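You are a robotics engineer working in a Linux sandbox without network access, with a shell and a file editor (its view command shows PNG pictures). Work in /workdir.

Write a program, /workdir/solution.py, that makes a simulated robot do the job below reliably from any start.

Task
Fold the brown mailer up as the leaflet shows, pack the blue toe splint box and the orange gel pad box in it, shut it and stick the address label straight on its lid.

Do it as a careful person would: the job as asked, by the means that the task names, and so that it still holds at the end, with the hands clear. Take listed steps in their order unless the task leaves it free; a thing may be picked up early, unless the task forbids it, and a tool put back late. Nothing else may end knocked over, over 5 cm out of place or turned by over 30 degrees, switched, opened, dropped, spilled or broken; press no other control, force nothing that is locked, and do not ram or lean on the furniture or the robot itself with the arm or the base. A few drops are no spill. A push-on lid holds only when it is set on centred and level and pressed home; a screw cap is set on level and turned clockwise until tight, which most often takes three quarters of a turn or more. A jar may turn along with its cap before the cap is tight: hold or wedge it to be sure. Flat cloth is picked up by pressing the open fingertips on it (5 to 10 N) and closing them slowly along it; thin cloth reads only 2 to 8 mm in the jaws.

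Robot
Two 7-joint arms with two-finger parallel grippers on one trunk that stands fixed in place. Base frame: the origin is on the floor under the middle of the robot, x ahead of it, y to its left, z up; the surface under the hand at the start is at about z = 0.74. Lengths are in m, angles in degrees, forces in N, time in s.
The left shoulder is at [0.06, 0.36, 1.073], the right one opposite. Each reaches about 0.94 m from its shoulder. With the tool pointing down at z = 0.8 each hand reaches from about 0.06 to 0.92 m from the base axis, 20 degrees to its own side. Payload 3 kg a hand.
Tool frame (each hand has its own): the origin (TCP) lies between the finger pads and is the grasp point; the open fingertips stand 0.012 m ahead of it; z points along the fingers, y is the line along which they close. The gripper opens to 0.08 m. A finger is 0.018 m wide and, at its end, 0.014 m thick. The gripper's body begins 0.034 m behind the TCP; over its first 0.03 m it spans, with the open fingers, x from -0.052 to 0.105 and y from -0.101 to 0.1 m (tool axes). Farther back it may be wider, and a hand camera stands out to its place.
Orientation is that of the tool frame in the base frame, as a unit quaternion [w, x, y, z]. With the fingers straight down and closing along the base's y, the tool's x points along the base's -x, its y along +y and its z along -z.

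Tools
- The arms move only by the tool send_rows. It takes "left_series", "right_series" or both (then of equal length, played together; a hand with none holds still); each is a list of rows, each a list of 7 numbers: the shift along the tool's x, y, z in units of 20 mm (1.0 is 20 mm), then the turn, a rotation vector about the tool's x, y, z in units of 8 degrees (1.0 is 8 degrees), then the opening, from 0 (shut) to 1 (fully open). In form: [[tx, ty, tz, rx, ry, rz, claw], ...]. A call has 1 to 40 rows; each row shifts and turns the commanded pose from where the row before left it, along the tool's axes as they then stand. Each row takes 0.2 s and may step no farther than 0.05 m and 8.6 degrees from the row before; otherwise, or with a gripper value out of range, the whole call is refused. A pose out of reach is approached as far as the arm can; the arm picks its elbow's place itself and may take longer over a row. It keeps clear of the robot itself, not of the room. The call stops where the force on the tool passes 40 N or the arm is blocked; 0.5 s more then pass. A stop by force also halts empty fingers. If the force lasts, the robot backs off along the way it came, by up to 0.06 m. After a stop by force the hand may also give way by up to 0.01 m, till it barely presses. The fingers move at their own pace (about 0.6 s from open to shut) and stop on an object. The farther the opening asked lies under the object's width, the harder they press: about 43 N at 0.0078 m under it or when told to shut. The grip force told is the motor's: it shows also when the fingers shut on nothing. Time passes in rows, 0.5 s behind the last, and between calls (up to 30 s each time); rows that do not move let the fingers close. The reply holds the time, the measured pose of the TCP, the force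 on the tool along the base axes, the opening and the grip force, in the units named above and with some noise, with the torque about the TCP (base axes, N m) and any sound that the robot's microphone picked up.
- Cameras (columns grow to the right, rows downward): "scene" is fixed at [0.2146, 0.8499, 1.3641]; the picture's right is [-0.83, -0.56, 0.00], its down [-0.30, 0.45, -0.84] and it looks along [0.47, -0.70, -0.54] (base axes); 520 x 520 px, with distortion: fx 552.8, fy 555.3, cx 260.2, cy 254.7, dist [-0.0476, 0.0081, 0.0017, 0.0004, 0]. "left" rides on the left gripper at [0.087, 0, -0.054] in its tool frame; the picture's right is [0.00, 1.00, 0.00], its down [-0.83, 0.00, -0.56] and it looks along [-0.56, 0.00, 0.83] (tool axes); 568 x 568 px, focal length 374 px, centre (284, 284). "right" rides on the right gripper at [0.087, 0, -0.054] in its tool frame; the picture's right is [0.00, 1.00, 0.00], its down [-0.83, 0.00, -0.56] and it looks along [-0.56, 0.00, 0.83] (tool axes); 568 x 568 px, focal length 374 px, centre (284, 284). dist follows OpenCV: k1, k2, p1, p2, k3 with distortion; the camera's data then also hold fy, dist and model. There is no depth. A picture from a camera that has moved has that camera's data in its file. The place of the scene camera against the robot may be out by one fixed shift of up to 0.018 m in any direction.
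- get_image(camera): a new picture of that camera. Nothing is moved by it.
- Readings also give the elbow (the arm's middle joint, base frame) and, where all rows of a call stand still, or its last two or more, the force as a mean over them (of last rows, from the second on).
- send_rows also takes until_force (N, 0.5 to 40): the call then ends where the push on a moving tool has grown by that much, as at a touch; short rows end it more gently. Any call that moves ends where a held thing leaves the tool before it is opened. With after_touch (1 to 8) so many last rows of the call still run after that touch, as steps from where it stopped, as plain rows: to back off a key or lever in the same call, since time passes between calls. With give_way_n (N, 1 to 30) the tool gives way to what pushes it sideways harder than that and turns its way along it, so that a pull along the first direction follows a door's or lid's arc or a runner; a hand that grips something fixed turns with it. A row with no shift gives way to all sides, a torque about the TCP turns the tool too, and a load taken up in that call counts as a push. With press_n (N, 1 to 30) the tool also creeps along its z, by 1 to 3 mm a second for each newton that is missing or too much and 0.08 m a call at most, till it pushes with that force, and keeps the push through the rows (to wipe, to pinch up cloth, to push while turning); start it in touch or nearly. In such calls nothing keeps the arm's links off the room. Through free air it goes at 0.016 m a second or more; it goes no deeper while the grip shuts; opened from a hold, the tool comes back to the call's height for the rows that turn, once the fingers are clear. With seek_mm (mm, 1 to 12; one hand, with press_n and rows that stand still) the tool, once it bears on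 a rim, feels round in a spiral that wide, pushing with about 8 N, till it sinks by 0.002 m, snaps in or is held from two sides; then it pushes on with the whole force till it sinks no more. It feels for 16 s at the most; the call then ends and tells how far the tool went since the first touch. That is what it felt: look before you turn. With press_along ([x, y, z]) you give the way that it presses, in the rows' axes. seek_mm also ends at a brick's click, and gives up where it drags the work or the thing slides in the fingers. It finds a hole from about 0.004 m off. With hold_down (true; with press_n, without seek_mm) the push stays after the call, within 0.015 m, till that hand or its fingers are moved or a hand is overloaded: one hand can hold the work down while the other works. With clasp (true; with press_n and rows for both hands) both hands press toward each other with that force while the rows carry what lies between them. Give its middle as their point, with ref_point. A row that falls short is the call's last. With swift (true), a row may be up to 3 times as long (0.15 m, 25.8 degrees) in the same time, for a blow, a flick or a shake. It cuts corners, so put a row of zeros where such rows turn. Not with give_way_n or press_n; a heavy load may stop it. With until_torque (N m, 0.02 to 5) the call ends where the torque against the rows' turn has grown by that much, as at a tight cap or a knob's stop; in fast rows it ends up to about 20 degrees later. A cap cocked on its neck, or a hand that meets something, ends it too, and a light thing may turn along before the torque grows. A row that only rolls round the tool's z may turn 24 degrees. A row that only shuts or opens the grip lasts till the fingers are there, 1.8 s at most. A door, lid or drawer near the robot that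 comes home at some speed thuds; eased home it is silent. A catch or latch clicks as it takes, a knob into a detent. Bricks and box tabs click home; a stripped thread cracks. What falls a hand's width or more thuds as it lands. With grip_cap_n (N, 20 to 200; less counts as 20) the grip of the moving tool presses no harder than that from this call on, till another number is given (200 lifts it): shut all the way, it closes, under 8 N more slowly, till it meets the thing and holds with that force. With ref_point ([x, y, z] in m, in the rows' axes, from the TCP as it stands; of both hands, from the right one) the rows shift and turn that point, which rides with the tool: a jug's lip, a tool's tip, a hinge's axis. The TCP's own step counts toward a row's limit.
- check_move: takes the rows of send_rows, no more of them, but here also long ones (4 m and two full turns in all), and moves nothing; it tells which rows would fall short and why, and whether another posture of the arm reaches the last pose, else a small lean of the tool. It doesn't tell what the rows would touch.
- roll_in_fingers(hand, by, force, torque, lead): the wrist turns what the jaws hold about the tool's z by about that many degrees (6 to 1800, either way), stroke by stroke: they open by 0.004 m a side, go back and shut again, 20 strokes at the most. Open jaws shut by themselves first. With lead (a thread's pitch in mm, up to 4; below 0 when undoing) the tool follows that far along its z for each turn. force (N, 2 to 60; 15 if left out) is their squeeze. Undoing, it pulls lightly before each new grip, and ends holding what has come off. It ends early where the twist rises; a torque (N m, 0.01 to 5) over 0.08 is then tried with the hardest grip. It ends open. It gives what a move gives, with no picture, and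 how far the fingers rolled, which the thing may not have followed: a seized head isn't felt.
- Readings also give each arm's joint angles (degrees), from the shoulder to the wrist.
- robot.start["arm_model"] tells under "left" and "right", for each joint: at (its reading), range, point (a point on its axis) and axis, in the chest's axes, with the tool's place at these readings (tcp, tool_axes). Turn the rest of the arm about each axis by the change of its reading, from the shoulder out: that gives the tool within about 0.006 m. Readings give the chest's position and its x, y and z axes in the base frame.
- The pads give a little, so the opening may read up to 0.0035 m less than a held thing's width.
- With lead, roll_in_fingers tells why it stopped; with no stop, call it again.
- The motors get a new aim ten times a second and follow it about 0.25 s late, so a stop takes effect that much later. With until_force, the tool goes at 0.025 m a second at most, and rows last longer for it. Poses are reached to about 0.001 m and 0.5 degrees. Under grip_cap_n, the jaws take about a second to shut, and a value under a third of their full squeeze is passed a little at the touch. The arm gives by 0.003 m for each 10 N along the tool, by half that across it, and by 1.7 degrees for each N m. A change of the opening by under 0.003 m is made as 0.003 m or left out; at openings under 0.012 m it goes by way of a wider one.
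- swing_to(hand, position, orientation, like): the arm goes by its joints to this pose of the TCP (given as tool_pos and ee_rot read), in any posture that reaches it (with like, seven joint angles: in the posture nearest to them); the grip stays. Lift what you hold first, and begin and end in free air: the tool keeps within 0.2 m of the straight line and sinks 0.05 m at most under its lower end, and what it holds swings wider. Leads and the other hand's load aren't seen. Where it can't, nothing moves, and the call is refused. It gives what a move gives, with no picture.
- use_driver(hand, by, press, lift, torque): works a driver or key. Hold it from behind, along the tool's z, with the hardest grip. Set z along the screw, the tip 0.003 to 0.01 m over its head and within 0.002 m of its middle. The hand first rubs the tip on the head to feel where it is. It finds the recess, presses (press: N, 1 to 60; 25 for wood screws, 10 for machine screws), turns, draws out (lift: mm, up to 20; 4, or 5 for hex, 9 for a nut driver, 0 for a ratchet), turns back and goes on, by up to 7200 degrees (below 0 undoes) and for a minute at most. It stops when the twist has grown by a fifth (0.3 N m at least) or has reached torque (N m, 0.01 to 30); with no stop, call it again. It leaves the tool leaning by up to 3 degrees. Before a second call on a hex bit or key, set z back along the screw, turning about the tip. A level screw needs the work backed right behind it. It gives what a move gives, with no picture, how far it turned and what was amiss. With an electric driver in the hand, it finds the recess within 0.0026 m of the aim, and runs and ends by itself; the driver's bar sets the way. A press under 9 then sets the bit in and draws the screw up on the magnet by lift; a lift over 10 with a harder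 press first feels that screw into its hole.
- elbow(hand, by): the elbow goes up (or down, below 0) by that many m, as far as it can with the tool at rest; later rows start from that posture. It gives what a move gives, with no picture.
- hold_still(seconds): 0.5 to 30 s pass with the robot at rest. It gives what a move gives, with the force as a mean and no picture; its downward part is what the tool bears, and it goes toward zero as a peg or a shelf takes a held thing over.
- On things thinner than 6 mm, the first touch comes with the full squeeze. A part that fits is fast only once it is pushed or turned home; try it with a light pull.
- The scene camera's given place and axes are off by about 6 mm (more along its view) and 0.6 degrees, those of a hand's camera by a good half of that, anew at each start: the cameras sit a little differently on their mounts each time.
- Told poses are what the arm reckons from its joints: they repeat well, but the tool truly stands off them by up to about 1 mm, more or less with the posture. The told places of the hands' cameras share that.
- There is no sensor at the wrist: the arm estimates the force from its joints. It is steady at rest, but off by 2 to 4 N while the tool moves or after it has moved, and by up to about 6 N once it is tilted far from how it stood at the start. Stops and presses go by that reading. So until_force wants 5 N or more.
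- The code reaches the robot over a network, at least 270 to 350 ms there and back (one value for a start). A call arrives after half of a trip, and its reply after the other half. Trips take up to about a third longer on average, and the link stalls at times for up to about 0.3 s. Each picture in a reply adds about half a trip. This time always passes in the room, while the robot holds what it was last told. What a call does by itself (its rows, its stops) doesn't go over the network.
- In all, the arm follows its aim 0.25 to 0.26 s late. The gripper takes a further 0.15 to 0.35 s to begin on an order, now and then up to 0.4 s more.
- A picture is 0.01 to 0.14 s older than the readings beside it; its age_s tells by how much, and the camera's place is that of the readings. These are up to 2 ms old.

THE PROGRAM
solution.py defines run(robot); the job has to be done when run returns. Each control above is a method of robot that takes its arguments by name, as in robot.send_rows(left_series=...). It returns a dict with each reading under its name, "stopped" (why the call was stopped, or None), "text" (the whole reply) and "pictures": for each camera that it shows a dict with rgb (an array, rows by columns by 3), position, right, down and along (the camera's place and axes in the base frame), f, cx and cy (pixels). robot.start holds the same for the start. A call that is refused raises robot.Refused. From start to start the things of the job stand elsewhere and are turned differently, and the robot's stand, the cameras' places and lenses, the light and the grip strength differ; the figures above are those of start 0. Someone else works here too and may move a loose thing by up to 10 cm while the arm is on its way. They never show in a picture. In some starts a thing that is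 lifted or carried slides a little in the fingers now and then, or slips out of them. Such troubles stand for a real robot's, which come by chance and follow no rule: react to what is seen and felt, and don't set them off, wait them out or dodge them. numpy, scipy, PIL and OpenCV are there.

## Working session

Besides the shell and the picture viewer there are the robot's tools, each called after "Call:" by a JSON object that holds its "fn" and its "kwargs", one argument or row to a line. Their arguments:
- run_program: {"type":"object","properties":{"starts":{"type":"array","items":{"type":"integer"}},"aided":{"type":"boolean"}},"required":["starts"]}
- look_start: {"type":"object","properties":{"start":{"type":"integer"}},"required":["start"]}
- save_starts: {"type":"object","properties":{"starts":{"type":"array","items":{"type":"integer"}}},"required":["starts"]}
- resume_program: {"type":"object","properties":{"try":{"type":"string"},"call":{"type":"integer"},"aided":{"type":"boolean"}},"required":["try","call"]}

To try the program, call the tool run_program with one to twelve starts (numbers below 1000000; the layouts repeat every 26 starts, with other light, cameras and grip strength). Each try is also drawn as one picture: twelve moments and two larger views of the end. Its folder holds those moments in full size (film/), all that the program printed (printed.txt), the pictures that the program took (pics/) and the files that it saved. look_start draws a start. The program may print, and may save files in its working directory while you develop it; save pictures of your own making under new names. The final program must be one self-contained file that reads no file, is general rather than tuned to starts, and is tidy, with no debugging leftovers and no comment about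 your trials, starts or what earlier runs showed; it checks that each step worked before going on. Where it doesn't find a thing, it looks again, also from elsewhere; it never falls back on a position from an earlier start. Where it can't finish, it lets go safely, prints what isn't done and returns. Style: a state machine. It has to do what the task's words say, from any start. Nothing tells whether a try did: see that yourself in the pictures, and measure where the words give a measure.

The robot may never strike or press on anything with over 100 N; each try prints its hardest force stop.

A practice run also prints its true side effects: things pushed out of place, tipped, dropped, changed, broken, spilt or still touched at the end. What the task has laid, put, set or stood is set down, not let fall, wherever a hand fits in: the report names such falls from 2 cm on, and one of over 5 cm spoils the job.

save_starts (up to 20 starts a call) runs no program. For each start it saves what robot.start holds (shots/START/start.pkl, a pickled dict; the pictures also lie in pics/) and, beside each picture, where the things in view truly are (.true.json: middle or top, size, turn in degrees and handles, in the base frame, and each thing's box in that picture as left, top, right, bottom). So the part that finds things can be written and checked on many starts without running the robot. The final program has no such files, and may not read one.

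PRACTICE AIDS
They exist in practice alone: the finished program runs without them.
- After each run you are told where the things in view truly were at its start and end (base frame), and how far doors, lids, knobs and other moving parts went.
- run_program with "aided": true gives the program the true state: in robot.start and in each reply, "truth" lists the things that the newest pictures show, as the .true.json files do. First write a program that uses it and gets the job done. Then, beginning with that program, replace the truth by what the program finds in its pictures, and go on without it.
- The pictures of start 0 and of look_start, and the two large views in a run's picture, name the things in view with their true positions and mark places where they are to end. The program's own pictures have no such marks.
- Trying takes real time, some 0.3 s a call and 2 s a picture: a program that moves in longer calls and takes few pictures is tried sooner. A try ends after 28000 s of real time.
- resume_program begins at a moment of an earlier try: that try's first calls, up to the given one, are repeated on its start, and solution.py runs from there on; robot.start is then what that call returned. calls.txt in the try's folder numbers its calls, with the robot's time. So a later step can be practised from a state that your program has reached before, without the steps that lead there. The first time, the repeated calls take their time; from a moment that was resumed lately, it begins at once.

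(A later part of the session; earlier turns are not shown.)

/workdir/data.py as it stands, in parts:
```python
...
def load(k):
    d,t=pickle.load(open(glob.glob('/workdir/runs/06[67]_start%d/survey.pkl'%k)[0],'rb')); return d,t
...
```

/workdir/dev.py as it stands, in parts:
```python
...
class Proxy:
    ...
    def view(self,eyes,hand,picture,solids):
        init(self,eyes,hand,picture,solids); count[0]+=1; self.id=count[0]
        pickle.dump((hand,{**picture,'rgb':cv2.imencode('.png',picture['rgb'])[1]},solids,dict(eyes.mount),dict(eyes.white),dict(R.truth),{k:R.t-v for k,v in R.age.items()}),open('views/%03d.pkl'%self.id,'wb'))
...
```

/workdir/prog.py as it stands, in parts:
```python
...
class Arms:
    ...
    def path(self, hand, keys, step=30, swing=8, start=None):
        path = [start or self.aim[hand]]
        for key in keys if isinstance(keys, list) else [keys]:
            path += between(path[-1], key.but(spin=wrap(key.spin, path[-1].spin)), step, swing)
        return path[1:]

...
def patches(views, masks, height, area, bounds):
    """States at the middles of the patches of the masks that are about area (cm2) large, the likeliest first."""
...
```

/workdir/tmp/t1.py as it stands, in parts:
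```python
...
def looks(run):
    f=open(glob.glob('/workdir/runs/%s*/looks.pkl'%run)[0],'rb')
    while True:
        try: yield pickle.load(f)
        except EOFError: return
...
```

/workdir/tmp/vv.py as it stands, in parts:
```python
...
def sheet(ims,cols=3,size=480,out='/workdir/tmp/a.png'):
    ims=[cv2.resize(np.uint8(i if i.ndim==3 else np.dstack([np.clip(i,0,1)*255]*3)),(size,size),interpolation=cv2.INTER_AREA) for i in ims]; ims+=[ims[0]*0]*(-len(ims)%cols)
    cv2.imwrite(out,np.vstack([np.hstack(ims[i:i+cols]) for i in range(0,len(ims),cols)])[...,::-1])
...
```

```bash
cd /workdir; cat src/3_plan.py; cat rs.py; cat last.sh tr.sh mk.sh; cat tmp/vv.py
```

```text
# ---------------------------------------------------------------- room on the table

PIVOT = 50                  # v of the middle of the flat blank
# Seen from the point of the front edge at which the mailer is worked on (mm):
FEEDER_BAN = [(0, -385), (45, -385), (60, -300), (170, -300), (250, -255), (290, -150), (300, 0), (0, 0)]
GOODS_BAN = [(-50, 350), (0, 350), (140, 335), (330, 235), (420, 100), (420, -400), (-50, -400)]


def clearance(state, size, points):
    """How far (mm) the points are from an oblong thing."""
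    beyond = abs(frame_of(state).of(points)[..., :2]) - np.array(size[:2]) / 2
    return np.linalg.norm(np.maximum(beyond, 0), axis=-1) + np.minimum(beyond.max(-1), 0)


def border(state, size):
    frame, corners = frame_of(state), np.array(oblong(-0.5, 0.5, -0.5, 0.5)) * size[:2]
    return np.array([frame.at(*(a + (b - a) * k)) for a, b in zip(corners, np.roll(corners, 1, 0)) for k in (0, 0.5)])


def depth_in(polygon, origin, points):
    """How deep (mm) the points reach into a polygon that is given from origin."""
    return max(cv2.pointPolygonTest(np.float32(polygon), point, True)
               for point in ((points[:, :2] - origin) * 1000).tolist())


def glide(start, goal, step, swing, pivot=0):
    """Frames from start to goal, at most step mm and swing degrees apart, turning about (0, pivot)."""
    a, b = start.at(0, pivot)[:2], goal.at(0, pivot)[:2]
    count = 2 + int(max(np.linalg.norm(b - a) * 1000 / step, abs(goal.yaw - start.yaw) / swing))
    return [Frame(point - pivot / 1000 * ray(yaw + 90), yaw, start.side)
            for point, yaw in zip(np.linspace(a, b, count), np.linspace(start.yaw, goal.yaw, count))]


class Table:
    """The table's edges, the things on it and the lane (a y) in which the mailer is worked on."""

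    def __init__(self, edge, left):
        self.edge, self.left = edge, left
        self.bounds = edge, edge + 0.55, -0.7, left
        self.things = {}
        self.lane = None

    def others(self, name=None):
        return [(state, GOODS.get(other, FEEDER_SIZE)) for other, state in self.things.items() if other != name]

    def choose_lane(self):
        feeder = border(state_of(Frame(frame_of(self.things['feeder']).at(0, -15), self.things['feeder']['yaw'])),
                        (FEEDER_SIZE[0], FEEDER_SIZE[1] + 30))
        self.lane = min(np.arange(0.1, 0.245, 0.01), key=lambda y: max(0, depth_in(FEEDER_BAN, (self.edge, y), feeder)))

    def station(self, depth, yaw, side=1, right=0):
        return Frame((self.edge + depth / 1000, self.lane - right / 1000), yaw, side)

    def in_the_way(self, name, state):
        return depth_in(GOODS_BAN, (self.edge, self.lane), border(state, GOODS[name]))

    def parking(self, name, mailer):
        """The nearest place for a box that leaves the mailer room to turn."""
        own, blank = self.things[name], MAILER.footprint(mailer)

        def cost(state):
            rim = border(state, GOODS[name])
            reach = np.linalg.norm(frame_of(state).centre[:2] - SHOULDER['left']) * 1000
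            faults = [self.in_the_way(name, state) + 10, 30 - clearance(state, GOODS[name], blank).min(),
                      25 - (rim[:, 0].min() - self.edge) * 1000, 25 - (self.left - rim[:, 1].max()) * 1000,
                      (rim[:, 0].max() - self.edge) * 1000 - 420, 370 - reach, reach - 720]
            faults += [60 - clearance(other, size, rim).min() for other, size in self.others(name)]
            return 30 * np.maximum(faults, 0).sum() + apart(state, own)
        return min(({'x': x, 'y': y, 'yaw': yaw} for yaw in (own['yaw'], 0)
                    for x in self.edge * 1000 + np.arange(55, 400, 20)
                    for y in np.arange(self.left * 1000 - 55, self.lane * 1000 + 150, -20)), key=cost)

    def drag_risk(self, frames, rim):
        """How much a drag along these frames crowds the other things, and the best hand and u to press at."""
        points = np.array([frame.centre + rim @ frame.axes.T / 1000 for frame in frames])
        faults = [25 - clearance(state, size, points).min(1) for state, size in self.others()]
        faults += [(points[..., 0].max(1) - self.edge) * 1000 - 400,
                   [25 - (frame.at(0, PIVOT)[0] - self.edge) * 1000 for frame in frames]]
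        grips = []
        for u, hand in itertools.product((124, -124), HANDS):
            spots = np.array([frame.at(u, 0) for frame in frames])
            reach = np.linalg.norm(spots[:, :2] - SHOULDER[hand], axis=1) * 1000
            awkward = [62 - (spots[:, 0] - self.edge) * 1000, 330 - reach, reach - 760,
                       125 - clearance(self.things['feeder'], FEEDER_SIZE, spots)]
            grips.append((np.maximum(awkward, 0).sum() + reach.max() / 5000, hand, u))
        risk, hand, u = min(grips)
        return np.maximum(faults, 0).sum() + risk, hand, u

    def plan_drag(self, mailer, goal):
        """The first leg of the cheapest way to the goal, directly or by way of a turning place: its end, hand and u."""
        start = frame_of(mailer)
        rim = start.of(MAILER.footprint(mailer))[::3]

        def leg(a, b):
            frames = glide(a, b, 20, 6, PIVOT)
            risk, hand, u = self.drag_risk(frames, rim)
            return 10 + len(frames) + risk, b, hand, u
        ends = [Frame(goal.centre, start.yaw + wrap(goal.yaw - start.yaw, middle)) for middle in (-180, 180)]
        plans = [leg(start, end) for end in ends]
        if min(plan[0] - abs(plan[1].yaw - start.yaw) / 6 for plan in plans) > 25:
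            for end, share, depth, aside in itertools.product(ends, (0, 0.3, 0.7, 1), (100, 145, 190), (-60, 0, 60)):
                yaw = start.yaw + (end.yaw - start.yaw) * share
                via = Frame(self.station(depth, 0).at(0, aside)[:2] - PIVOT / 1000 * ray(yaw + 90), yaw)
                cost, *first = leg(start, via)
                plans.append((cost + leg(via, end)[0], *first))
        return min(plans, key=lambda plan: plan[0])[1:]


# ---------------------------------------------------------------- poses of the hands at the work

TIP_EDGE = (-9, 0, 0)       # the edge of the shut fingertips that faces away from the camera
BACK_SPAN, LID_SPAN = 61.4, 109.1
BACK_HINGE, LID_HINGE = np.array([56.5, 1.5]), np.array([57.3, 62.9])       # (v, w), the latter on the raised wall

# The shut fingers (u, v, w, lean) as they sweep an ear into the box.
EAR_SWEEPS = {
    'front ear': [(132, -90, 30, 6), (141, -61, 29, 6), (139, -45, 28, 6), (127, -31, 26, 6),
                  (112, -22, 25, 6), (95, -18, 25, 6), (82, -23, 25, 6), (73, -28, 25, 6)],
    'back ear': [(113, 128, 22, 53), (114, 110, 22, 53), (122, 96, 22, 49), (131, 79, 22, 44), (135, 58, 22, 44),
                 (128, 38, 22, 44), (111, 25, 22, 44), (92, 22, 22, 44), (82, 27, 22, 44), (76, 34, 22, 44)]}


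def hands_of(frame):
    """The hand that holds the mailer and the one that works at its +u end, with the front wall toward the robot."""
    return HANDS[::frame.side]


def flap_pose(frame, hinge, out, angle, radius, lean):
    """The shut fingers against the underside of a flap that points from hinge (u, v) toward out when it is flat."""
    reach, rise = radius * ray(angle) + CARD / 2 * ray(angle - 90)
    return frame.pose((*(hinge + reach * ray(out)), CARD / 2 + rise), out, lean, 0, TIP_EDGE)


def wing_pose(frame, angle, radius=44):
    """Once clear of the table the hand leans away from the robot, which keeps the two wrists apart."""
    return flap_pose(frame, (82, 192), 0, angle, radius, [np.interp(angle, (30, 100), k) for k in ((25, 17), (0, -17))])


def tuck_pose(frame, angle, radius=None):
    u, usual = np.interp(angle, (10, 70), (71, 32)), np.interp(angle, (-16, 10), (48, 44))
    return flap_pose(frame, (u, 227), 90, angle, radius or usual, (0, 25))


def front_pose(frame, angle, radius=48):
    return flap_pose(frame, (72, -56.5), -90, angle, radius, (0, -np.interp(angle, (0, 40, 90, 132), (25, 30, 40, 42))))


def tuck_pinch(frame, end, slope, gap=0):
    """The pinch on the tuck flap, which rises at slope from the lid's end (v, w from the foot of the back wall)."""
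    return frame.pose((0, *(BACK_HINGE + end + 19 * ray(slope))), 0, (0, 90 - slope), gap)


def front_pinch(frame, lean, gap=0):
    """The pinch on the front wall, which takes on the hand's lean along v."""
    return frame.pose((-60, -56.5 + 30.5 * np.tan(np.radians(lean[1])), 32), 180, lean, gap)


def side_pinch(frame, gap=0):
    return frame.pose((-89.8, -29, 47), -90, (0, -42), gap)


def ear_paths(frame, ear):
    """Poses that come in from the side, sweep an ear into the box and leave it there."""
    camera, away = (-90, (0, 0, 50)) if ear == 'front ear' else (180, (50, 0, 30))
    sweep = [frame.pose(key[:3], camera, (key[3], 0)) for key in EAR_SWEEPS[ear]]
    return ([frame.shifted(sweep[0], 55, 0, 110), frame.shifted(sweep[0], 20, 0, 35)], sweep,
            [*sweep[-2:-5:-1], frame.shifted(sweep[-4], *away), frame.shifted(sweep[-4], 110, -10, 100)])


def roll_paths(frame):
    """Poses that get under a side flap, raise it and tip its inner wall over with the back of a finger,
    and draw that wall down into the box with a finger's pad."""
    def back(u, v, w):
        off_table = abs(frame.yaw + 90) - 16
        gap, lean, twist = (np.interp(w, (10, 70), ends) for ends in ((20, 50), (28, 35), (off_table, 0)))
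        return frame.pose((u, v, w), twist - 90, lean * ray(twist), gap, (0, gap / 2 + 14.5, 0))

    def raised(angle):
        reach, rise = np.interp(angle, (50, 90), (117, 108)) * ray(angle) + CARD / 2 * ray(angle - 90)
        return back(93.2 + reach, np.interp(angle, (25, 75), (-45, -8)), CARD / 2 + rise)
    under = [back(234, -45, 20), back(234, -45, -12), back(213, -45, -12)]
    over = [back(94.7 + reach, -8, 62.6 + rise) for reach, rise in (46 * ray(angle) for angle in (102, 114, 126))]
    down = [frame.pose((u, -6, w), -90, (lean, 0), gap, (0, gap / 2, 0)) for u, w, lean, gap in (
        (64, 90, 33, 48), (61, 78, 28, 48), (59, 66, 22, 47), (58, 53, 14, 46), (60, 42, 7, 43), (66, 33, 2, 38),
        (73, 28, 0, 34))]
    return under, arc(raised, -6, 90, 6), over, down


def wall_pose(frame, w, gap, u=90):
    """The fingers astride a side wall."""
    return frame.pose((u, -2, w), -90, gap=gap)


def lid_pose(frame, slope, lean, gap):
    """One finger on the outside of the lid, which stands at slope (0 open, 180 shut), and the other ahead of it."""
    rear = LID_HINGE + 66 * ray(slope) + CARD / 2 * ray(slope - 90)
    return frame.pose((22, *(rear + gap / 2 * ray(180 - lean))), 0, (0, lean), gap)


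def straddle_pose(frame, slope, bend):
    """One finger on the lid and the other on the tuck flap, which they keep bent."""
    rear = 66 * ray(slope) + CARD / 2 * ray(slope - 90)
    front = LID_SPAN * ray(slope) + 34 * ray(slope + bend) + CARD / 2 * ray(slope + bend - 90)
    lean = min(58, wrap(180 - np.degrees(np.arctan2(*(front - rear)[::-1]))))
    gap = min(68, np.linalg.norm(front - rear))
    return frame.pose((22, *(LID_HINGE + front - gap / 2 * ray(180 - lean))), 0, (0, lean), gap)


def grasp_pose(state, gap):
    pose = frame_of(state).pose((0, 0, 9), 180, gap=gap)
    return pose.but(spin=wrap(pose.spin, -45, 180))


def tab_pose(frame, camera, v, w, gap=0):
    """The hand leaning far toward -v, with the tip of its lower finger at (0, v, w)."""
    return frame.pose((0, *((v, w) + gap / 2 * ray(60))), camera, (0, -60), gap)


def taking_paths(label, skew, camera):
    """Poses that get the fingers round the label's free end, askew to it by skew, and peel it off the feeder."""
    pose = partial(tab_pose, Frame(label.at(0, -LABEL_GRIP), label.yaw + skew), camera)
    return ([pose(-42, 170, 30), pose(-32, 70, 30), pose(-5, 65, 30)],
            [pose(0, 84), pose(-2, 95), pose(-12, 120), pose(-42, 190)])


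def laying_paths(mailer, skew, camera, grip=(0, -LABEL_GRIP)):
    """Poses that bring the label, pinched at grip, over the lid, lay it down and slip the fingers off it."""
    pose = partial(tab_pose, Frame(mailer.at(grip[0], grip[1] + 5), mailer.yaw + skew), camera)
    return ([pose(7, 190), pose(7, 120)], [pose(7, 108), pose(7, 99), pose(3, 89), pose(-0.5, 79)],
            [pose(v, w, 24) for v, w in ((-0.5, 79), (-6, 79), (-12, 79), (-26, 79), (-51, 85), (-101, 150))])


def dab_pose(frame, v, w):
    return frame.pose((0, v, w), 90, (0, 25), 0, (9, 0, 0))


def lookout(hand, spot, away=0.22):
    """A pose from which the hand's camera looks across spot from its own side."""
    return Pose((np.clip(spot[0], 0.48, 0.62), spot[1] + OUTWARD[hand] * away, TABLE + 0.27), -90 * OUTWARD[hand], gap=80)


def overhead(spot, height, back=0.0, spin=0):
    """A pose above spot, drawn back toward the side of the camera."""
    return Pose((*(spot[:2] - back * ray(spin)), TABLE + height / 1000), spin, gap=80)
import sys,glob,re,os
os.system('cat /workdir/src/*.py > /workdir/prog.py')
extra=sys.argv[3] if len(sys.argv)>3 else 'tries=2'
if sys.argv[1]=='-': res=None; extra=sys.argv[2] if len(sys.argv)>2 else 'tries=2'
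else:
    res=(sys.argv[1],sys.argv[2])
    for d in sorted(d for r in sys.argv[1].split(',') for d in glob.glob('/workdir/runs/%s*'%r)):
      for n in sys.argv[2].split(','):
        m=re.search(r'== %s t([\d.]+)'%n,open(d+'/log.txt').read())
        if not m: continue
        t=float(m.group(1)); c=min((l.split() for l in open(d+'/calls.txt')),key=lambda l:abs(float(l[1])-t)); print(os.path.basename(d),n,'call',c,t)
open('/workdir/solution.py','w').write("import sys; sys.path.insert(0,'/workdir')\nimport dev\ndef run(robot): dev.run(robot,resume=%r,%s)\n"%(res,extra))
#!/bin/bash
cd /workdir; R=$(ls -d runs/* | tail -1); date; echo $R; cat $R/log.txt | cut -c1-${W:-220}; cd $R
[ $# -gt 0 ] && python3 ../../mont.py ../../tmp/a.png ${C:-3} ${S:-480} $(for a in "$@"; do ls $a; done) 2>&1 | tail -1
#!/bin/bash
# tr.sh RUNGLOB t0 t1
cd /workdir; R=$(ls -d runs/$1* | tail -1); awk -v a=${2:-0} -v b=${3:-9999} '{t=($1=="##")?$2:$1; if (t+0>0) T=t+0; if (T>=a && T<=b) print}' $R/trace.txt | cut -c1-${W:-190}
#!/bin/bash
cd /workdir; cat src/*.py > prog.py; export OMP_NUM_THREADS=1; for k in "$@"; do python3 mock.py 1 $k > tmp/m_$k.txt 2>&1 & done; wait; for k in "$@"; do cat tmp/m_$k.txt; done | grep -v 'is packed' | cut -c1-${W:-170}
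import sys,glob,pickle,cv2,numpy as np
sys.path.insert(0,'/workdir')
import prog as P
class E: pass
def view(run,i):
    hand,pic,solids,mount,white,truth,age=pickle.load(open(glob.glob('/workdir/runs/%s*/views/%03d.pkl'%(run,i))[0],'rb'))
    pic={**pic,'rgb':cv2.imdecode(pic['rgb'],1)}; e=E(); e.mount=mount; e.white=white
    v=P.View(e,hand,pic,solids); v.rgb=pic['rgb']; v.truth=truth; v.id=i; return v
def sheet(ims,cols=3,size=480,out='/workdir/tmp/a.png'):
    ims=[cv2.resize(np.uint8(i if i.ndim==3 else np.dstack([np.clip(i,0,1)*255]*3)),(size,size),interpolation=cv2.INTER_AREA) for i in ims]; ims+=[ims[0]*0]*(-len(ims)%cols)
    cv2.imwrite(out,np.vstack([np.hstack(ims[i:i+cols]) for i in range(0,len(ims),cols)])[...,::-1])
if __name__=='__main__':
    ims=[]
    for a in sys.argv[2:]:
        im=view(sys.argv[1],int(a)).rgb.copy(); cv2.putText(im,a,(5,22),0,.8,(255,0,0),2); ims.append(im)
    sheet(ims,3 if len(ims)>4 or len(ims)==3 else 2,440 if len(ims)>4 else 500)
```

```bash
cd /workdir; cat runs/081*/log.txt | cut -c1-200; cat dev.py
```

```text
resumed 247.6 247.6
== BACK_WALL t247.6 real 0 
  255 track l1 q0.94 0.1s (433 99 -1.9) e(-0.4 0.3 0.1)
  314 track l2,r3 q0.96 0.4s (434 97 -1.5) e(0.2 -0.4 0.5) tuck 49/50 back 86/87 lid -60/-61
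== FRONT_WALL t313.8 real 172 
  323 track r4 q0.74/0.74 0.4s (434 97 -1.6) e(0.3 -0.5 0.4)
  379 track l5,r6 q0.97 0.3s (435 99 -2.7) e(0.4 -0.1 0.3) front 78/79
== LEFT_EARS t378.6 real 323 
  386 track l7 q0.95 0.2s (436 99 -2.7) e(0.6 0.0 0.3)
  456 track l8,r9 q1.00 0.3s (512 100 -90.4) e(1.2 -0.5 0.6) Lbear 69/80 Lfear 82/85
== RIGHT_EARS t455.9 real 555 
  462 track r10 q0.98 0.2s (512 99 -90.3) e(1.1 -0.8 0.7) Lbear 69/80
  531 track l11,r12 q1.00 0.3s (483 131 -104.1) e(0.2 0.2 -0.1) Rbear 79/78 Lbear 69/80 Rfear 88/86
== RIGHT_WALL t530.7 real 755 
  536 track r13 q0.98 0.2s (483 131 -104.1) e(0.1 -0.0 -0.1) Lbear 69/80
  567 TEXT stopped in row 3 (right hand): the held thing left the tool; the commanded pose is now the measured one
  595 TEXT stopped in row 4 (right hand): the held thing left the tool; the commanded pose is now the measured one
  623 TEXT heard: click, click
  624 TEXT stopped in row 2 (right hand): the held thing left the tool; the commanded pose is now the measured one
  645 track l14,r15 q1.00 0.4s (481 102 -104.9) e(0.5 -0.5 0.1) Lbear 68/79 Router 89/90? Rtop 102/80 Rinner 84/100?
== LEFT_WALL t645.2 real 1045 
  651 track l16 q0.98 0.2s (482 102 -104.8) e(0.8 0.1 0.2) Lbear 68/79 Rtop 102/80 Rinner 84/100
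  724 TEXT heard: click, click
  750 track l17,r18 q0.98 0.5s (426 -9 -89.8) e(1.1 -0.5 0.2) Lbear 69/90 Rtop 102/80 Rinner 84/100 Louter 88/90 Ltop 104/81 Linner 83/98
== PACK_BLUE t750.2 real 1370 
  756 track l19 q0.99 0.2s (427 -9 -90.1) e(1.6 -0.0 -0.1) Rtop 103/80 Rinner 84/100 Ltop 104/81 Linner 82/98
  774 track l20,r21 q1.00 0.4s (491 100 -89.9) e(1.1 -0.5 0.1) lid -65/-65 Rtop 103/80 Rinner 84/100 Ltop 104/81 Linner 82/98
  781 good l22 q0.50 0.1s blue e(-0.8 1.5 0.2)
  783 good l23 q 0.0s blue NONE
783 PRINT Could not pack the toe splint box: the blue box has moved.
== PACK_BLUE1 t791.8 real 1428 
  797 track l24,r25 q1.00 0.3s (491 101 -89.9) e(1.2 -0.4 0.1) Rtop 103/80 Rinner 83/100 Ltop 105/81 Linner 81/98
  801 good l26 q 0.0s blue NONE
  807 good l27 q0.49 0.1s blue e(-0.4 1.8 -0.0)
  809 good l28 q0.49 0.1s blue e(-4.3 -1.4 -0.1)
  824 track r29 q1.00 0.2s (491 100 -89.8) e(0.9 -0.8 0.2) Rtop 103/80 Ltop 105/81 Linner 81/98
  838 good l30 q0.92 0.1s blue e(-0.6 -0.0 0.0)
== PACK_ORANGE t838.4 real 1491 
  843 good l31 q0.74 0.0s orange e(-1.6 0.3 1.6)
  846 good l32 q0.45 0.0s orange e(-6.3 1.4 0.5)
  858 track r33 q1.00 0.2s (490 100 -89.6) e(1.2 -1.1 0.4) Rtop 103/80 Ltop 105/81 Linner 81/98
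  872 good l34 q0.65 0.0s orange e(-0.4 0.4 -0.4)
== SHUT t871.9 real 1539 
  879 track l35 q0.99 0.2s (491 101 -89.9) e(1.7 0.7 0.1) Rtop 104/79 Rinner 83/100 Ltop 105/81 Linner 81/98
  898 track l36,r37 q1.00 0.3s (526 100 0.1) e(1.3 0.2 0.1) Rbear 80/90 lid -65/-65 Rtop 99/79 Rinner 83/100 Ltop 100/81 Linner 81/98
  905 track l38 q0.96 0.2s (526 99 0.1) e(1.3 -0.7 0.1) Rbear 80/90 Rtop 98/79 Rinner 83/100 Ltop 99/81
  963 track l39,r40 q0.99 0.4s (525 97 0.5) e(1.1 0.3 0.5) tuck 83/88 Rbear 79/90 lid 89/91 Rfear 80/90 Rtop 95/77 Rinner 83/102 Ltop 94/81 Linner 81/98
== LABEL t963.3 real 1736 
  968 feeder r41 q0.48/0.76 0.0s (805 -138 -102.9)
  968 label r41 q0.74 0.0s e(2.1 -2.7 -0.1)
  994 track l42 q0.92 0.2s (524 98 0.4) e(0.5 1.0 0.4) Rfear 79/90 Rtop 90/77 Rinner 83/102 Ltop 91/81 Linner 81/98
  994 _over_lid l42 q0.84 0.0s dev(-2.5 2.8 0.2) droop -31 e(0.4 6.1 0.7)
== DAB t1011.3 real 1845 
  1057 track l43,r44 q0.99 0.3s (526 97 0.4) e(0.6 -0.0 0.4) Rfear 79/90 Rtop 90/77 Rinner 83/102 Ltop 89/81 Linner 81/98
  1057 _over_lid l43,r44 q0.84 0.0s dev(0.1 1.4 -0.0) droop 0 e(0.8 0.4 0.4)
1057 PRINT The mailer is packed, shut and labelled.
END t1056.8 real 1912 front=89 back=91 lid=91 tuck=88 Rfear=90 Rbear=90 Rwing=89 Router=90 Rtop=77 Rinner=102 Lfear=90 Lbear=90 Lwing=89 Louter=90 Ltop=81 Linner=98
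"""development harness: logs, snapshots and resumes for prog.py"""
import numpy as np, cv2, pickle, glob, os, time, traceback, builtins
import prog as P
np.set_printoptions(precision=1,suppress=True,linewidth=200)
def log(*a,f='log.txt'):
    with open(f,'a') as o: builtins.print(*a,file=o)
def trace(*a): log(*a,f='trace.txt')
def both(*a): log(*a); trace('##',*a)
NAMES={'front wall':'front','back wall':'back','lid':'lid','tuck flap':'tuck'}
for s,n in ((1,'right'),(-1,'left')):
    for a,b in (('front ear','front ear'),('back ear','back ear'),('lid wing','wing'),('outer wall','outer'),('wall top','top'),('inner wall','inner')): NAMES[n+' '+a]=(b,s)
def short(k): return k if isinstance(k,str) else ('R' if k[1]>0 else 'L')+''.join(w[:3] if i else w[0] if ' ' in k[0] else w for i,w in enumerate(k[0].split()))
FINE=[1.5]
GOOD={'blue':'blue toe splint box','orange':'orange gel pad box'}
class Proxy:
    def __init__(s,robot):
        s.r=robot; s.start=robot.start; s.Refused=robot.Refused; s.truth={}; s.age={}; s.t=robot.start.get('time',0); s.shown={}; s.take(robot.start); s.job=None; s.n=0
    def take(s,r):
        s.t=r.get('time',s.t)
        for t in r.get('truth') or []: s.truth[t['name']]=t; s.age[t['name']]=s.t
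    def angles(s): return {k:s.truth['brown mailer '+n]['now'] for n,k in NAMES.items() if 'brown mailer '+n in s.truth}
    def pose(s):
        m=s.truth.get('brown mailer'); return m and (m['centre'][0]*1000,m['centre'][1]*1000,m['yaw'],m['tilt'])
    def call(s,name,**kw):
        r=getattr(s.r,name)(**kw); s.take(r); s.n+=1
        if name not in('get_image','check_move'):
            with open('moves.pkl','ab') as o: pickle.dump((name,kw,{k:v for k,v in r.items() if k not in('pictures','truth')}),o)
        if name in('send_rows','hold_still','swing_to','elbow'):
            o='%6.1f %s'%(s.t,'wait' if name=='hold_still' else '')
            fr=s.job and s.job.mailer and P.frame_of(s.job.mailer)
            for h in P.HANDS:
                if h+'_series' in kw or kw.get('hand')==h or name=='hold_still' and np.linalg.norm(r[h+'_force'])>4:
                    w,x,y,z=r[h+'_ee_rot']; tip=np.array(r[h+'_tool_pos'])+0.012*P.Rotation.from_quat([x,y,z,w]).as_matrix()[:,2]; F=np.array(r[h+'_force'])
                    if fr: tip=fr.of(tip); F=F@fr.axes
                    else: tip=tip*1000
                    o+=' %s%d (%.0f %.0f %.0f) F(%.0f %.0f %.0f) g%.1f'%(h[0].upper(),len(kw.get(h+'_series',())),*tip,*F,r[h+'_opening']*1000)
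                    J=np.array(r[h+'_joint angles'])
                    if np.abs(J-s.shown.get(h,0)).max()>12: o+=' J'+','.join('%.0f'%x for x in J); s.shown[h]=J
            a=s.angles()
            for k,v in a.items():
                if abs(v-s.shown.get(k,0))>=FINE[0]: o+=(' %s=%.0f' if FINE[0]>1 else ' %s=%.1f')%(short(k),v); s.shown[k]=v
            p=s.pose()
            if p and p!=s.shown.get('p'): o+=' M(%.0f %.0f %.0f t%.0f)'%p; s.shown['p']=p
            trace(o)
            for l in r['text'].split('\n'):
                if not l.startswith(('left_','right_','chest','time','stopped: None','stops so','left joints','right joints')) and l.strip(): both('  %.0f TEXT'%s.t,l[:220])
        if name=='check_move': trace('check',r['text'][:150])
        return r
    def __getattr__(s,name):
        if name.startswith('__'): raise AttributeError(name)
        return lambda **kw: s.call(name,**kw)
def install(R):
    os.makedirs('views',exist_ok=True); os.makedirs('snap',exist_ok=True); count=[0]; init=P.View.__init__
    def view(self,eyes,hand,picture,solids):
        init(self,eyes,hand,picture,solids); count[0]+=1; self.id=count[0]
        pickle.dump((hand,{**picture,'rgb':cv2.imencode('.png',picture['rgb'])[1]},solids,dict(eyes.mount),dict(eyes.white),dict(R.truth),{k:R.t-v for k,v in R.age.items()}),open('views/%03d.pkl'%self.id,'wb'))
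    P.View.__init__=view
    shares=[]; fit=P.fit
    def fit2(*a,**k):
        r=fit(*a,**k); shares.append(r[1]); return r
    P.fit=fit2
    def err(s,t,m=360): return 'NONE' if not s else '(%.0f %.0f %.1f)'%(s['x'],s['y'],s['yaw']) if not t else 'e(%.1f %.1f %.1f)'%(s['x']-t['centre'][0]*1000,s['y']-t['centre'][1]*1000,P.wrap(s['yaw']-t['yaw'],0,m))
    def ids(views): return ','.join(v.hand[0]+str(v.id) for v in views)
    def wrapfn(name,show):
        f=getattr(P,name)
        def g(views,*a):
            del shares[:]; t0=time.process_time(); r=f(views,*a)
            with open('looks.pkl','ab') as o: pickle.dump((name,[v.id for v in views],a,r),o)
            both('  %.0f %s %s q%s %.1fs'%(R.t,name[:5] if name[0]=='t' else name[5:],ids(views),'/'.join('%.2f'%q for q in shares[-3:]),time.process_time()-t0),show(r,*a)); return r
        setattr(P,name,g)
    def mailer(r,state,fresh):
        if not r: return 'NONE'
        a=R.angles(); old=lambda k:'?' if R.t-R.age['brown mailer '+[n for n in NAMES if NAMES[n]==k][0]]>4 else ''
        return '(%.0f %.0f %.1f) '%(r['x'],r['y'],P.wrap(r['yaw']))+(err(r,R.truth['brown mailer']) if R.truth else '')+''.join(' %s %.0f/%s'%(short(k),r[k],'%.0f%s'%(a[k],old(k)) if k in a else '-') for k in r if k in fresh or k in a and abs(a[k]-r[k])>8 and not old(k))
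    wrapfn('track_mailer',mailer)
    wrapfn('find_good',lambda r,n,*a:n+' '+err(r,R.truth.get(GOOD[n]),180))
    wrapfn('find_label',lambda r,*a:err(r,R.truth.get('address label')))
    wrapfn('label_over_lid',lambda r,f,*a:'NONE' if not r else 'dev(%.1f %.1f %.1f) droop %.0f '%(*f.of(P.frame_of(r).centre)[:2],r['yaw']-f.yaw,r['droop'])+err(r,R.truth.get('address label')))
    wrapfn('find_feeder',lambda r,*a:err(r,None))
    P.print=lambda *a: (both('%.0f PRINT'%R.t,*a),builtins.print(*a))
def snapshot(job,name):
    a=job.arms; r=a.robot; a.robot=None; a.reply={k:v for k,v in a.reply.items() if k not in('pictures',)}
    pickle.dump((job,r.t,r.truth,r.age),open('snap/%s.pkl'%name,'wb')); a.robot=r
class Stop(BaseException): pass
def run(robot,resume=None,until=None,setup=None,tries=None,fine=1.5):
    FINE[0]=fine
    R=Proxy(robot); install(R); t0=time.time()
    if tries: P.TRIES=tries
    if resume:
        job,t,truth,age=min((pickle.load(open(f,'rb')) for r in resume[0].split(',') for n in resume[1].split(',') for f in glob.glob('/workdir/runs/%s*/snap/%s.pkl'%(r,n))),key=lambda s:abs(s[1]-R.t)); job.arms.robot=R; R.truth={**truth,**R.truth}; R.age={**age,**R.age}
        both('resumed',t,R.t)
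    else: job=P.Job(R)
    R.job=job; step=P.Job.step
    def step2(self):
        name=self.state.name+(str(self.tries) if self.tries else ''); snapshot(self,name)
        both('== %s t%.1f real %.0f'%(name,R.t,time.time()-t0),'edge %.3f left %.3f lane %.2f'%(self.table.edge,self.table.left,self.table.lane) if name=='CLEAR' else '')
        if self.state.name==until: raise Stop
        step(self)
    P.Job.step=step2
    try:
        if isinstance(setup,str): exec(open('/workdir/tmp/%s.py'%setup).read(),{'job':job,'R':R,'P':P,'np':np,'both':both,'Stop':Stop})
        elif setup: setup(job,R)
        job.run()
    except Stop: pass
    except Exception: both(traceback.format_exc()[-900:])
    both('END t%.1f real %.0f'%(R.t,time.time()-t0),' '.join('%s=%.0f'%(short(k),v) for k,v in R.angles().items()))
```

```bash
cd /workdir; ./tr.sh 081 545 735
```

```text
 546.0  R0 (258 -46 120) F(-2 0 1) g79.9 J40,-4,-1,161,93,16,-35
 547.7  R4 (258 -45 6) F(-1 -0 1) g24.8 J43,20,-7,150,124,24,-70
 550.0  R7 (256 -45 -24) F(-1 0 1) g21.8
 551.2  R2 (236 -45 -24) F(2 1 0) g21.5 M(481 102 -105 t1)
 555.3  R16 (127 -8 87) F(-0 0 -1) g50.0 J44,17,-1,138,106,18,-43 back=78 Rfear=89 Rbear=88 Router=84 Rtop=7 Rinner=6
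 557.4  R6 (101 -8 78) F(-1 -0 2) g50.0 Rbear=90 Router=90 Rtop=22 Rinner=13 M(482 102 -105 t1)
 561.2  R15 (88 -5 30) F(-4 -2 6) g34.0 J73,33,-27,126,33,27,36 Router=89 Rtop=63 Rinner=94 M(481 100 -105 t0)
 562.3  R1 (89 -2 29) F(-4 -3 3) g34.0 back=80 Rtop=61 Rinner=99 M(481 100 -105 t1)
 564.4  R4 (89 -2 28) F(-4 -2 2) g11.1 Rinner=114
 566.6  R3 (90 -2 23) F(-0 -1 4) g9.2 back=81 Router=90 Rinner=119 M(481 101 -105 t0)
##   567 TEXT stopped in row 3 (right hand): the held thing left the tool; the commanded pose is now the measured one
 567.9  R2 (90 -2 23) F(0 -1 6) g9.2 M(480 100 -105 t0)
 569.0  R1 (90 -2 21) F(1 -3 9) g9.2 M(481 101 -105 t0)
 570.0  R1 (89 -2 21) F(3 -4 15) g9.2
 571.1  R1 (89 -1 21) F(4 -4 22) g9.6 Rtop=65 Rinner=114
 572.2  R1 (89 -1 21) F(6 -5 26) g10.0 Rtop=67 Rinner=112
 573.4  R1 (89 -1 20) F(7 -6 29) g10.4 Rtop=69 Rinner=110
 574.4  R1 (89 -1 20) F(6 -4 32) g10.4
 576.8 wait R0 (88 -1 21) F(5 -4 31) g10.4 M(481 102 -105 t0)
 579.2 wait L0 (-60 -57 31) F(-4 -0 -2) g3.0 R0 (88 -1 21) F(5 -3 31) g10.4
 581.6 wait L0 (-60 -57 31) F(-4 -0 -2) g3.0 R0 (88 -1 21) F(6 -4 31) g10.4
 583.9 wait L0 (-60 -57 31) F(-4 0 -2) g3.0 R0 (88 -1 21) F(5 -3 31) g10.4
 586.4 wait L0 (-60 -57 31) F(-5 -0 -2) g3.0 R0 (88 -1 21) F(5 -3 30) g10.4
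 588.7 wait L0 (-60 -57 31) F(-5 -0 -2) g3.0 R0 (88 -1 21) F(5 -3 31) g10.4
 591.1 wait L0 (-60 -57 32) F(-5 -0 -2) g3.0 R0 (88 -1 21) F(5 -3 30) g10.4
 593.5 wait L0 (-60 -57 32) F(-5 0 -2) g3.0 R0 (88 -0 21) F(4 -3 31) g10.0
 595.2  R4 (90 -2 21) F(-2 -1 3) g9.2 M(481 101 -105 t0)
##   595 TEXT stopped in row 4 (right hand): the held thing left the tool; the commanded pose is now the measured one
 596.3  R1 (90 -2 21) F(-2 -2 2) g9.2
 597.7  R1 (90 -2 21) F(-3 -1 2) g34.4 Rtop=62 Rinner=102 M(480 101 -105 t0)
 599.0  R2 (90 -2 28) F(-2 -1 1) g34.4 Router=89 Rtop=59 M(480 100 -105 t0)
 600.5  R1 (90 -2 28) F(-2 -1 2) g8.9 Router=90 Rtop=61 Rinner=119 M(480 101 -105 t0)
 607.4 wait
 609.2  R1 (90 -2 28) F(-2 -2 2) g15.9 Rinner=114 M(480 100 -105 t0)
 612.2  R4 (90 -2 28) F(-3 -2 1) g9.2 Rinner=118
 613.7  R3 (89 -2 24) F(0 -2 7) g9.2 M(481 101 -105 t0)
 614.8  R1 (89 -2 21) F(0 -1 7) g9.2 Rtop=62 M(480 101 -105 t0)
 615.9  R1 (89 -2 21) F(3 -4 14) g9.2 Rtop=66 Rinner=114 M(481 101 -105 t0)
 617.0  R1 (89 -2 20) F(3 -3 19) g9.6 Rtop=70 Rinner=110
 618.0  R1 (89 -2 20) F(5 -4 26) g9.6 Rtop=72 Rinner=108
 619.1  R1 (89 -1 20) F(6 -5 28) g10.4 back=83 Rtop=75 Rinner=104
 620.2  R1 (88 -1 19) F(7 -6 31) g10.4 Rtop=79 Rinner=100 M(481 102 -105 t0)
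 622.7 wait L0 (-60 -57 32) F(-4 -0 -2) g3.0 R0 (88 -1 19) F(6 -5 30) g10.4 back=88
##   623 TEXT heard: click, click
 624.2  R4 (89 -1 19) F(-1 -2 3) g9.6 Rtop=81
##   624 TEXT stopped in row 2 (right hand): the held thing left the tool; the commanded pose is now the measured one
 625.5  R2 (90 -2 20) F(-4 -1 0) g9.6 M(480 101 -105 t0)
 627.0  R1 (90 -2 21) F(-2 -1 1) g33.7 M(481 102 -105 t0)
 630.6  R14 (167 -2 120) F(-2 -1 2) g33.7 J79,12,-39,141,15,30,43
 632.9  R4 (168 -2 180) F(-1 -1 1) g79.5 J81,1,-42,141,1,38,53
 636.7  R0 (213 107 270) F(-1 -1 1) g79.5 J33,-1,-7,128,0,54,-64
 638.2  L1 (-61 -57 32) F(-1 0 -2) g33.7
 640.8  L8 (-79 -57 160) F(1 -1 -1) g33.7 J-11,-6,36,152,5,34,-85 lid=-64
 643.1  L2 (-78 -57 170) F(1 -1 -0) g79.9 R2 (213 107 270) F(-1 -2 2) g79.5
 645.2  L0 (-213 -7 270) F(0 -1 -0) g79.9 J6,-9,0,137,-0,52,-84
##   645 track l14,r15 q1.00 0.4s (481 102 -104.9) e(0.5 -0.5 0.1) Lbear 68/79 Router 89/90? Rtop 102/80 Rinner 84/100?
## == LEFT_WALL t645.2 real 1045 
 649.3  R0 (78 -60 188) F(-1 -0 2) g79.5 J28,3,23,143,30,16,-52
 651.0  R4 (76 -62 74) F(-1 0 2) g34.4 J24,23,29,141,36,-2,-63
##   651 track l16 q0.98 0.2s (482 102 -104.8) e(0.8 0.1 0.2) Lbear 68/79 Rtop 102/80 Rinner 84/100
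 653.5  R4 (59 -57 32) F(-2 -2 0) g34.4
 655.4  R3 (59 -57 32) F(-2 -1 1) g3.0 M(480 102 -105 t0)
 658.3  R10 (194 -65 32) F(-2 0 1) g3.0 J-12,30,49,156,18,-9,-78 M(424 -9 -90 t0)
 661.5  L0 (-257 -50 119) F(0 1 -0) g79.9 J18,-11,-2,168,75,26,-39 M(424 -10 -90 t0)
 663.2  L4 (-257 -50 7) F(-0 -0 -2) g24.8 J19,17,-2,156,108,27,-76 M(425 -10 -90 t0)
 665.5  L7 (-256 -51 -23) F(-1 -1 -2) g21.8
 666.8  L2 (-236 -51 -23) F(-6 -0 -2) g21.5 M(425 -11 -90 t0)
 670.8  L16 (-127 -9 87) F(-2 -1 -0) g49.6 J25,9,5,150,86,29,-51 Lfear=89 Lbear=89 Louter=85 Ltop=7 Linner=6 M(425 -10 -90 t0)
 672.9  L6 (-100 -9 78) F(-4 1 1) g49.6 Louter=90 Ltop=24 Linner=13
 676.8  L15 (-90 -7 29) F(2 -0 1) g34.0 J62,23,-19,143,25,17,19 Ltop=99 Linner=58 M(425 -9 -90 t0)
 677.9  L1 (-90 -4 28) F(3 -2 0) g34.0
 680.5  L4 (-90 -3 30) F(1 -1 3) g11.5 Ltop=69 Linner=106 M(425 -10 -90 t0)
 682.0  L3 (-91 -2 26) F(-3 -2 9) g10.7 Linner=108
 683.0  L1 (-90 -2 24) F(-1 1 8) g10.4
 684.1  L1 (-91 -2 20) F(-1 -0 9) g10.4
 685.2  L1 (-91 -2 20) F(-4 -4 18) g10.4
 686.3  L1 (-90 -2 20) F(-4 -4 27) g10.4
 687.4  L1 (-90 -2 20) F(-5 -5 30) g10.4
 688.4  L1 (-90 -2 20) F(-5 -6 32) g10.4
 690.8 wait L0 (-90 -2 20) F(-5 -5 32) g10.4
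 693.2 wait L0 (-90 -2 20) F(-4 -5 31) g10.4
 695.5 wait L0 (-90 -1 20) F(-4 -5 32) g10.4
 698.1 wait L0 (-90 -1 20) F(-4 -5 31) g10.4
 700.5 wait L0 (-90 -1 20) F(-4 -4 32) g10.4
 702.9 wait L0 (-90 -1 20) F(-4 -4 32) g10.4
 705.2 wait L0 (-90 -1 20) F(-4 -4 30) g10.4
 706.3  L1 (-90 -1 20) F(-4 -4 32) g10.4 M(426 -10 -90 t0)
 708.0  L4 (-91 -3 21) F(-1 1 -0) g10.0 M(425 -10 -90 t0)
 709.3  L1 (-91 -3 22) F(-1 -1 -1) g34.4 M(425 -9 -90 t0)
 710.6  L2 (-90 -3 28) F(-0 -1 -1) g34.4 M(425 -10 -90 t0)
 712.1  L1 (-91 -3 28) F(-1 -1 -1) g9.2
 719.0 wait Linner=110
 720.7  L1 (-90 -3 28) F(0 -1 -1) g16.3 M(425 -9 -90 t0)
 722.6  L4 (-91 -3 28) F(-1 -1 -1) g9.2 M(425 -10 -90 t0)
 724.1  L3 (-91 -2 25) F(-2 -1 6) g9.6 Ltop=80 Linner=100
##   724 TEXT heard: click, click
 725.1  L1 (-90 -2 22) F(-2 -2 6) g9.6
 726.3  L1 (-91 -2 19) F(-2 -2 8) g9.6
 727.4  L1 (-90 -2 19) F(-5 -1 13) g9.6
 728.5  L1 (-90 -2 19) F(-3 -3 18) g9.6
 730.0  L3 (-91 -3 20) F(-2 0 -3) g9.6 M(425 -9 -90 t0)
 731.4  L1 (-91 -3 22) F(0 -1 -1) g33.7 Linner=98
```

```bash
cd /workdir; cat > tmp/g1.py <<'E'
import sys,pickle,glob,numpy as np
sys.path.insert(0,'/workdir'); sys.path.insert(0,'/workdir/tmp')
import prog as P, vv
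ims=[]
for i,name in ((22,'blue'),(23,'blue'),(26,'blue'),(32,'orange')):
    v=vv.view('081',i); t=-v.warm if name=='blue' else v.warm
    ims+=[v.rgb,(t*2.5)*v.free,v.light/1.6]
    print(i,P.patches([v],[t>(0.1 if name=='blue' else .27)],18,42,(0.4,1,-.7,.8)), v.truth[{'blue':'blue toe splint box','orange':'orange gel pad box'}[name]]['centre'])
vv.sheet(ims,3,400)
E
python3 tmp/g1.py
```

```text
22 [{'x': 648.5868692398071, 'y': 543.5580015182495, 'yaw': 0}] [0.656, 0.538, 0.749]
23 [{'x': 648.3907699584961, 'y': 543.4303283691406, 'yaw': 0}] [0.656, 0.538, 0.749]
26 [] [0.656, 0.538, 0.749]
32 [{'x': 470.95948457717896, 'y': 484.6686124801636, 'yaw': 0}] [0.477, 0.483, 0.748]
```

View /workdir/tmp/a.png

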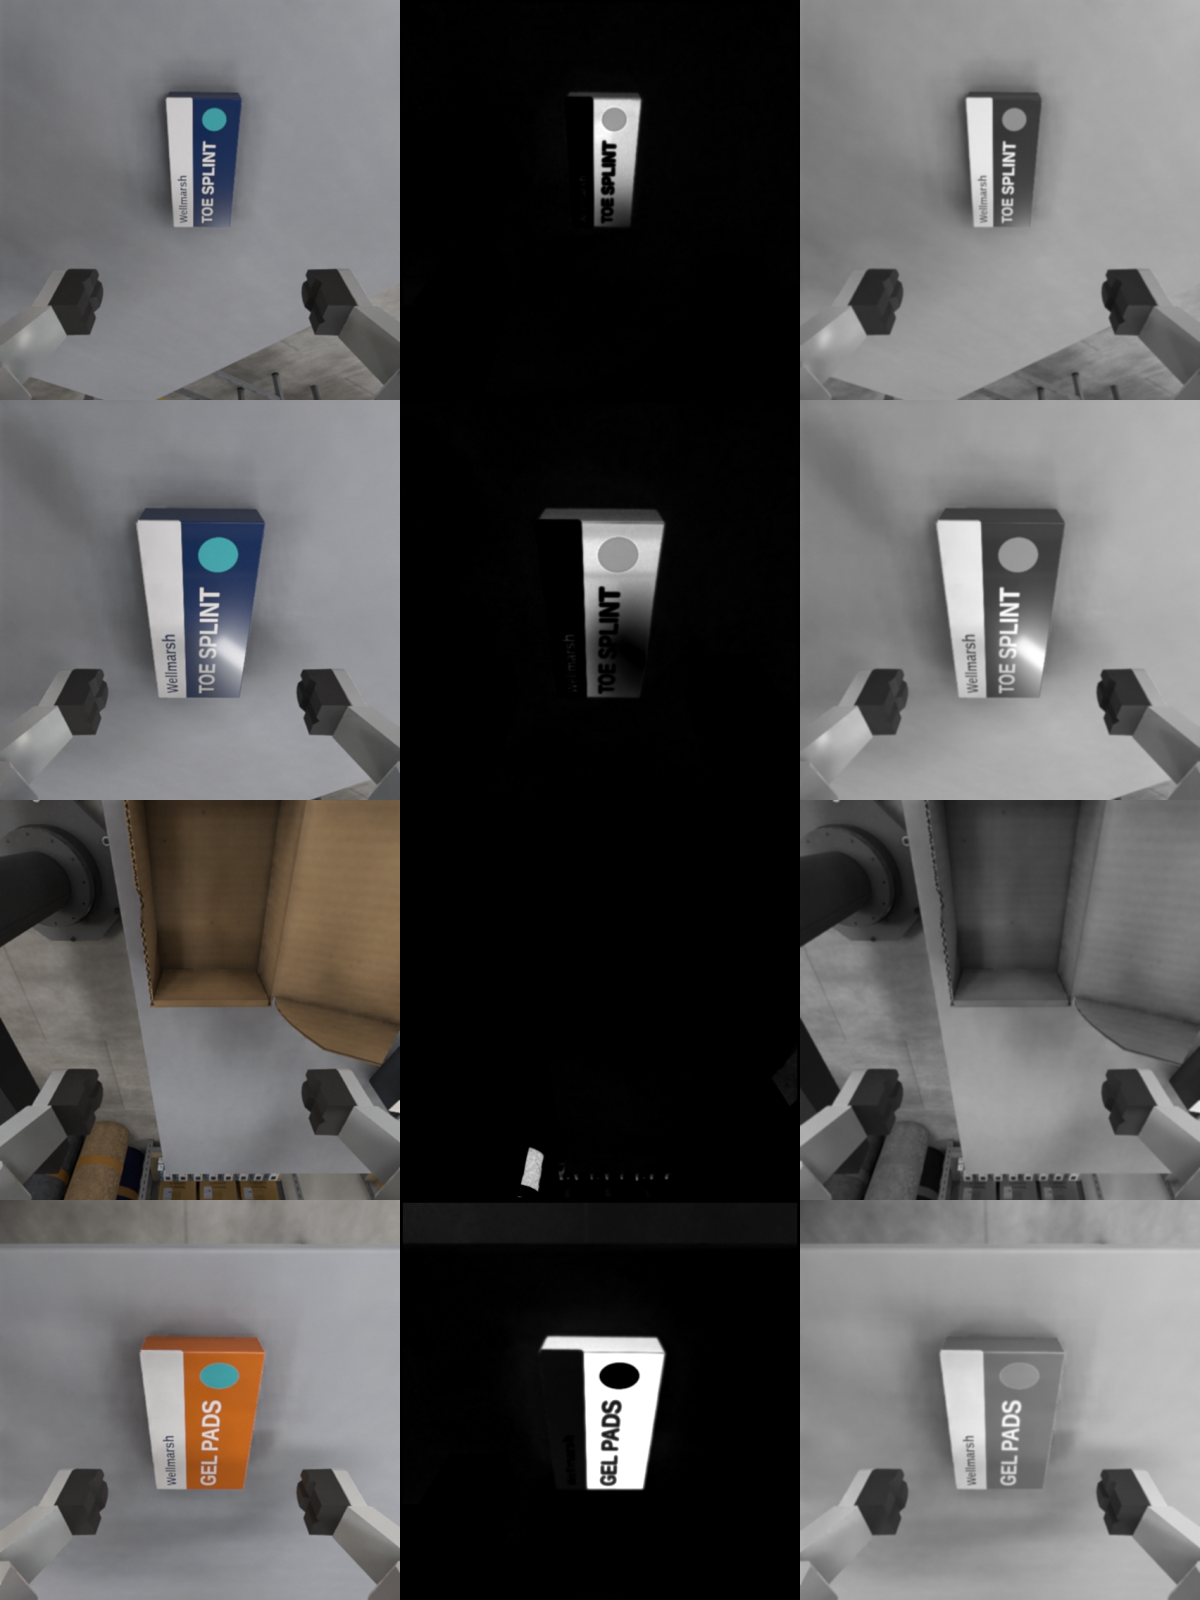

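```bash
cd /workdir; cat > tmp/g2.py <<'E'
import sys,pickle,glob,os,numpy as np,cv2
sys.path.insert(0,'/workdir'); sys.path.insert(0,'/workdir/tmp')
import prog as P, vv
from prog import *
G={'blue':'blue toe splint box','orange':'orange gel pad box'}
def cases():
    for f in sorted(glob.glob('/workdir/runs/*/looks.pkl')):
        run=f.split('/')[-2]; o=open(f,'rb')
        while 1:
            try: name,ids,a,r=pickle.load(o)
            except EOFError: break
            except Exception: break
            if name=='find_good': yield run,ids,a,r
if __name__=='__main__':
    from collections import Counter
    print(Counter(c[0] for c in cases()))
E
python3 tmp/g2.py; ls shots | head -30; ls tmp/*.py | tr '\n' ' '; ls
```

```text
Counter({'076_start9': 11, '081_start0': 9, '077_start3': 8, '077_start4': 8, '068_start9': 5, '077_start0': 5, '077_start1': 2})
0
1
10
11
12
2
3
4
5
6
7
8
9
tmp/c1.py tmp/c2.py tmp/c3.py tmp/c5.py tmp/ed.py tmp/f1.py tmp/g1.py tmp/g2.py tmp/k1.py tmp/k2.py tmp/k3.py tmp/k4.py tmp/k5.py tmp/k6.py tmp/k7.py tmp/ops_start9_ok.py tmp/t1.py tmp/vv.py tmp/x1.py tmp/x2.py tmp/x3.py __pycache__
core.py
d1.py
d2.py
d3.py
d4.py
d5.py
d6.py
d7.py
d8.py
data.py
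dev.py
geom.py
last.sh
lib.py
mk.sh
mock.py
mont.py
ops.py
pics
prog.py
rect.py
rs.py
runs
shots
solution.py
src
start0
tmp
tr.sh
v1.py
v2.py
v3.py
v4.py
v5.py
v6.py
v7.py
v8.py
vis.py
```

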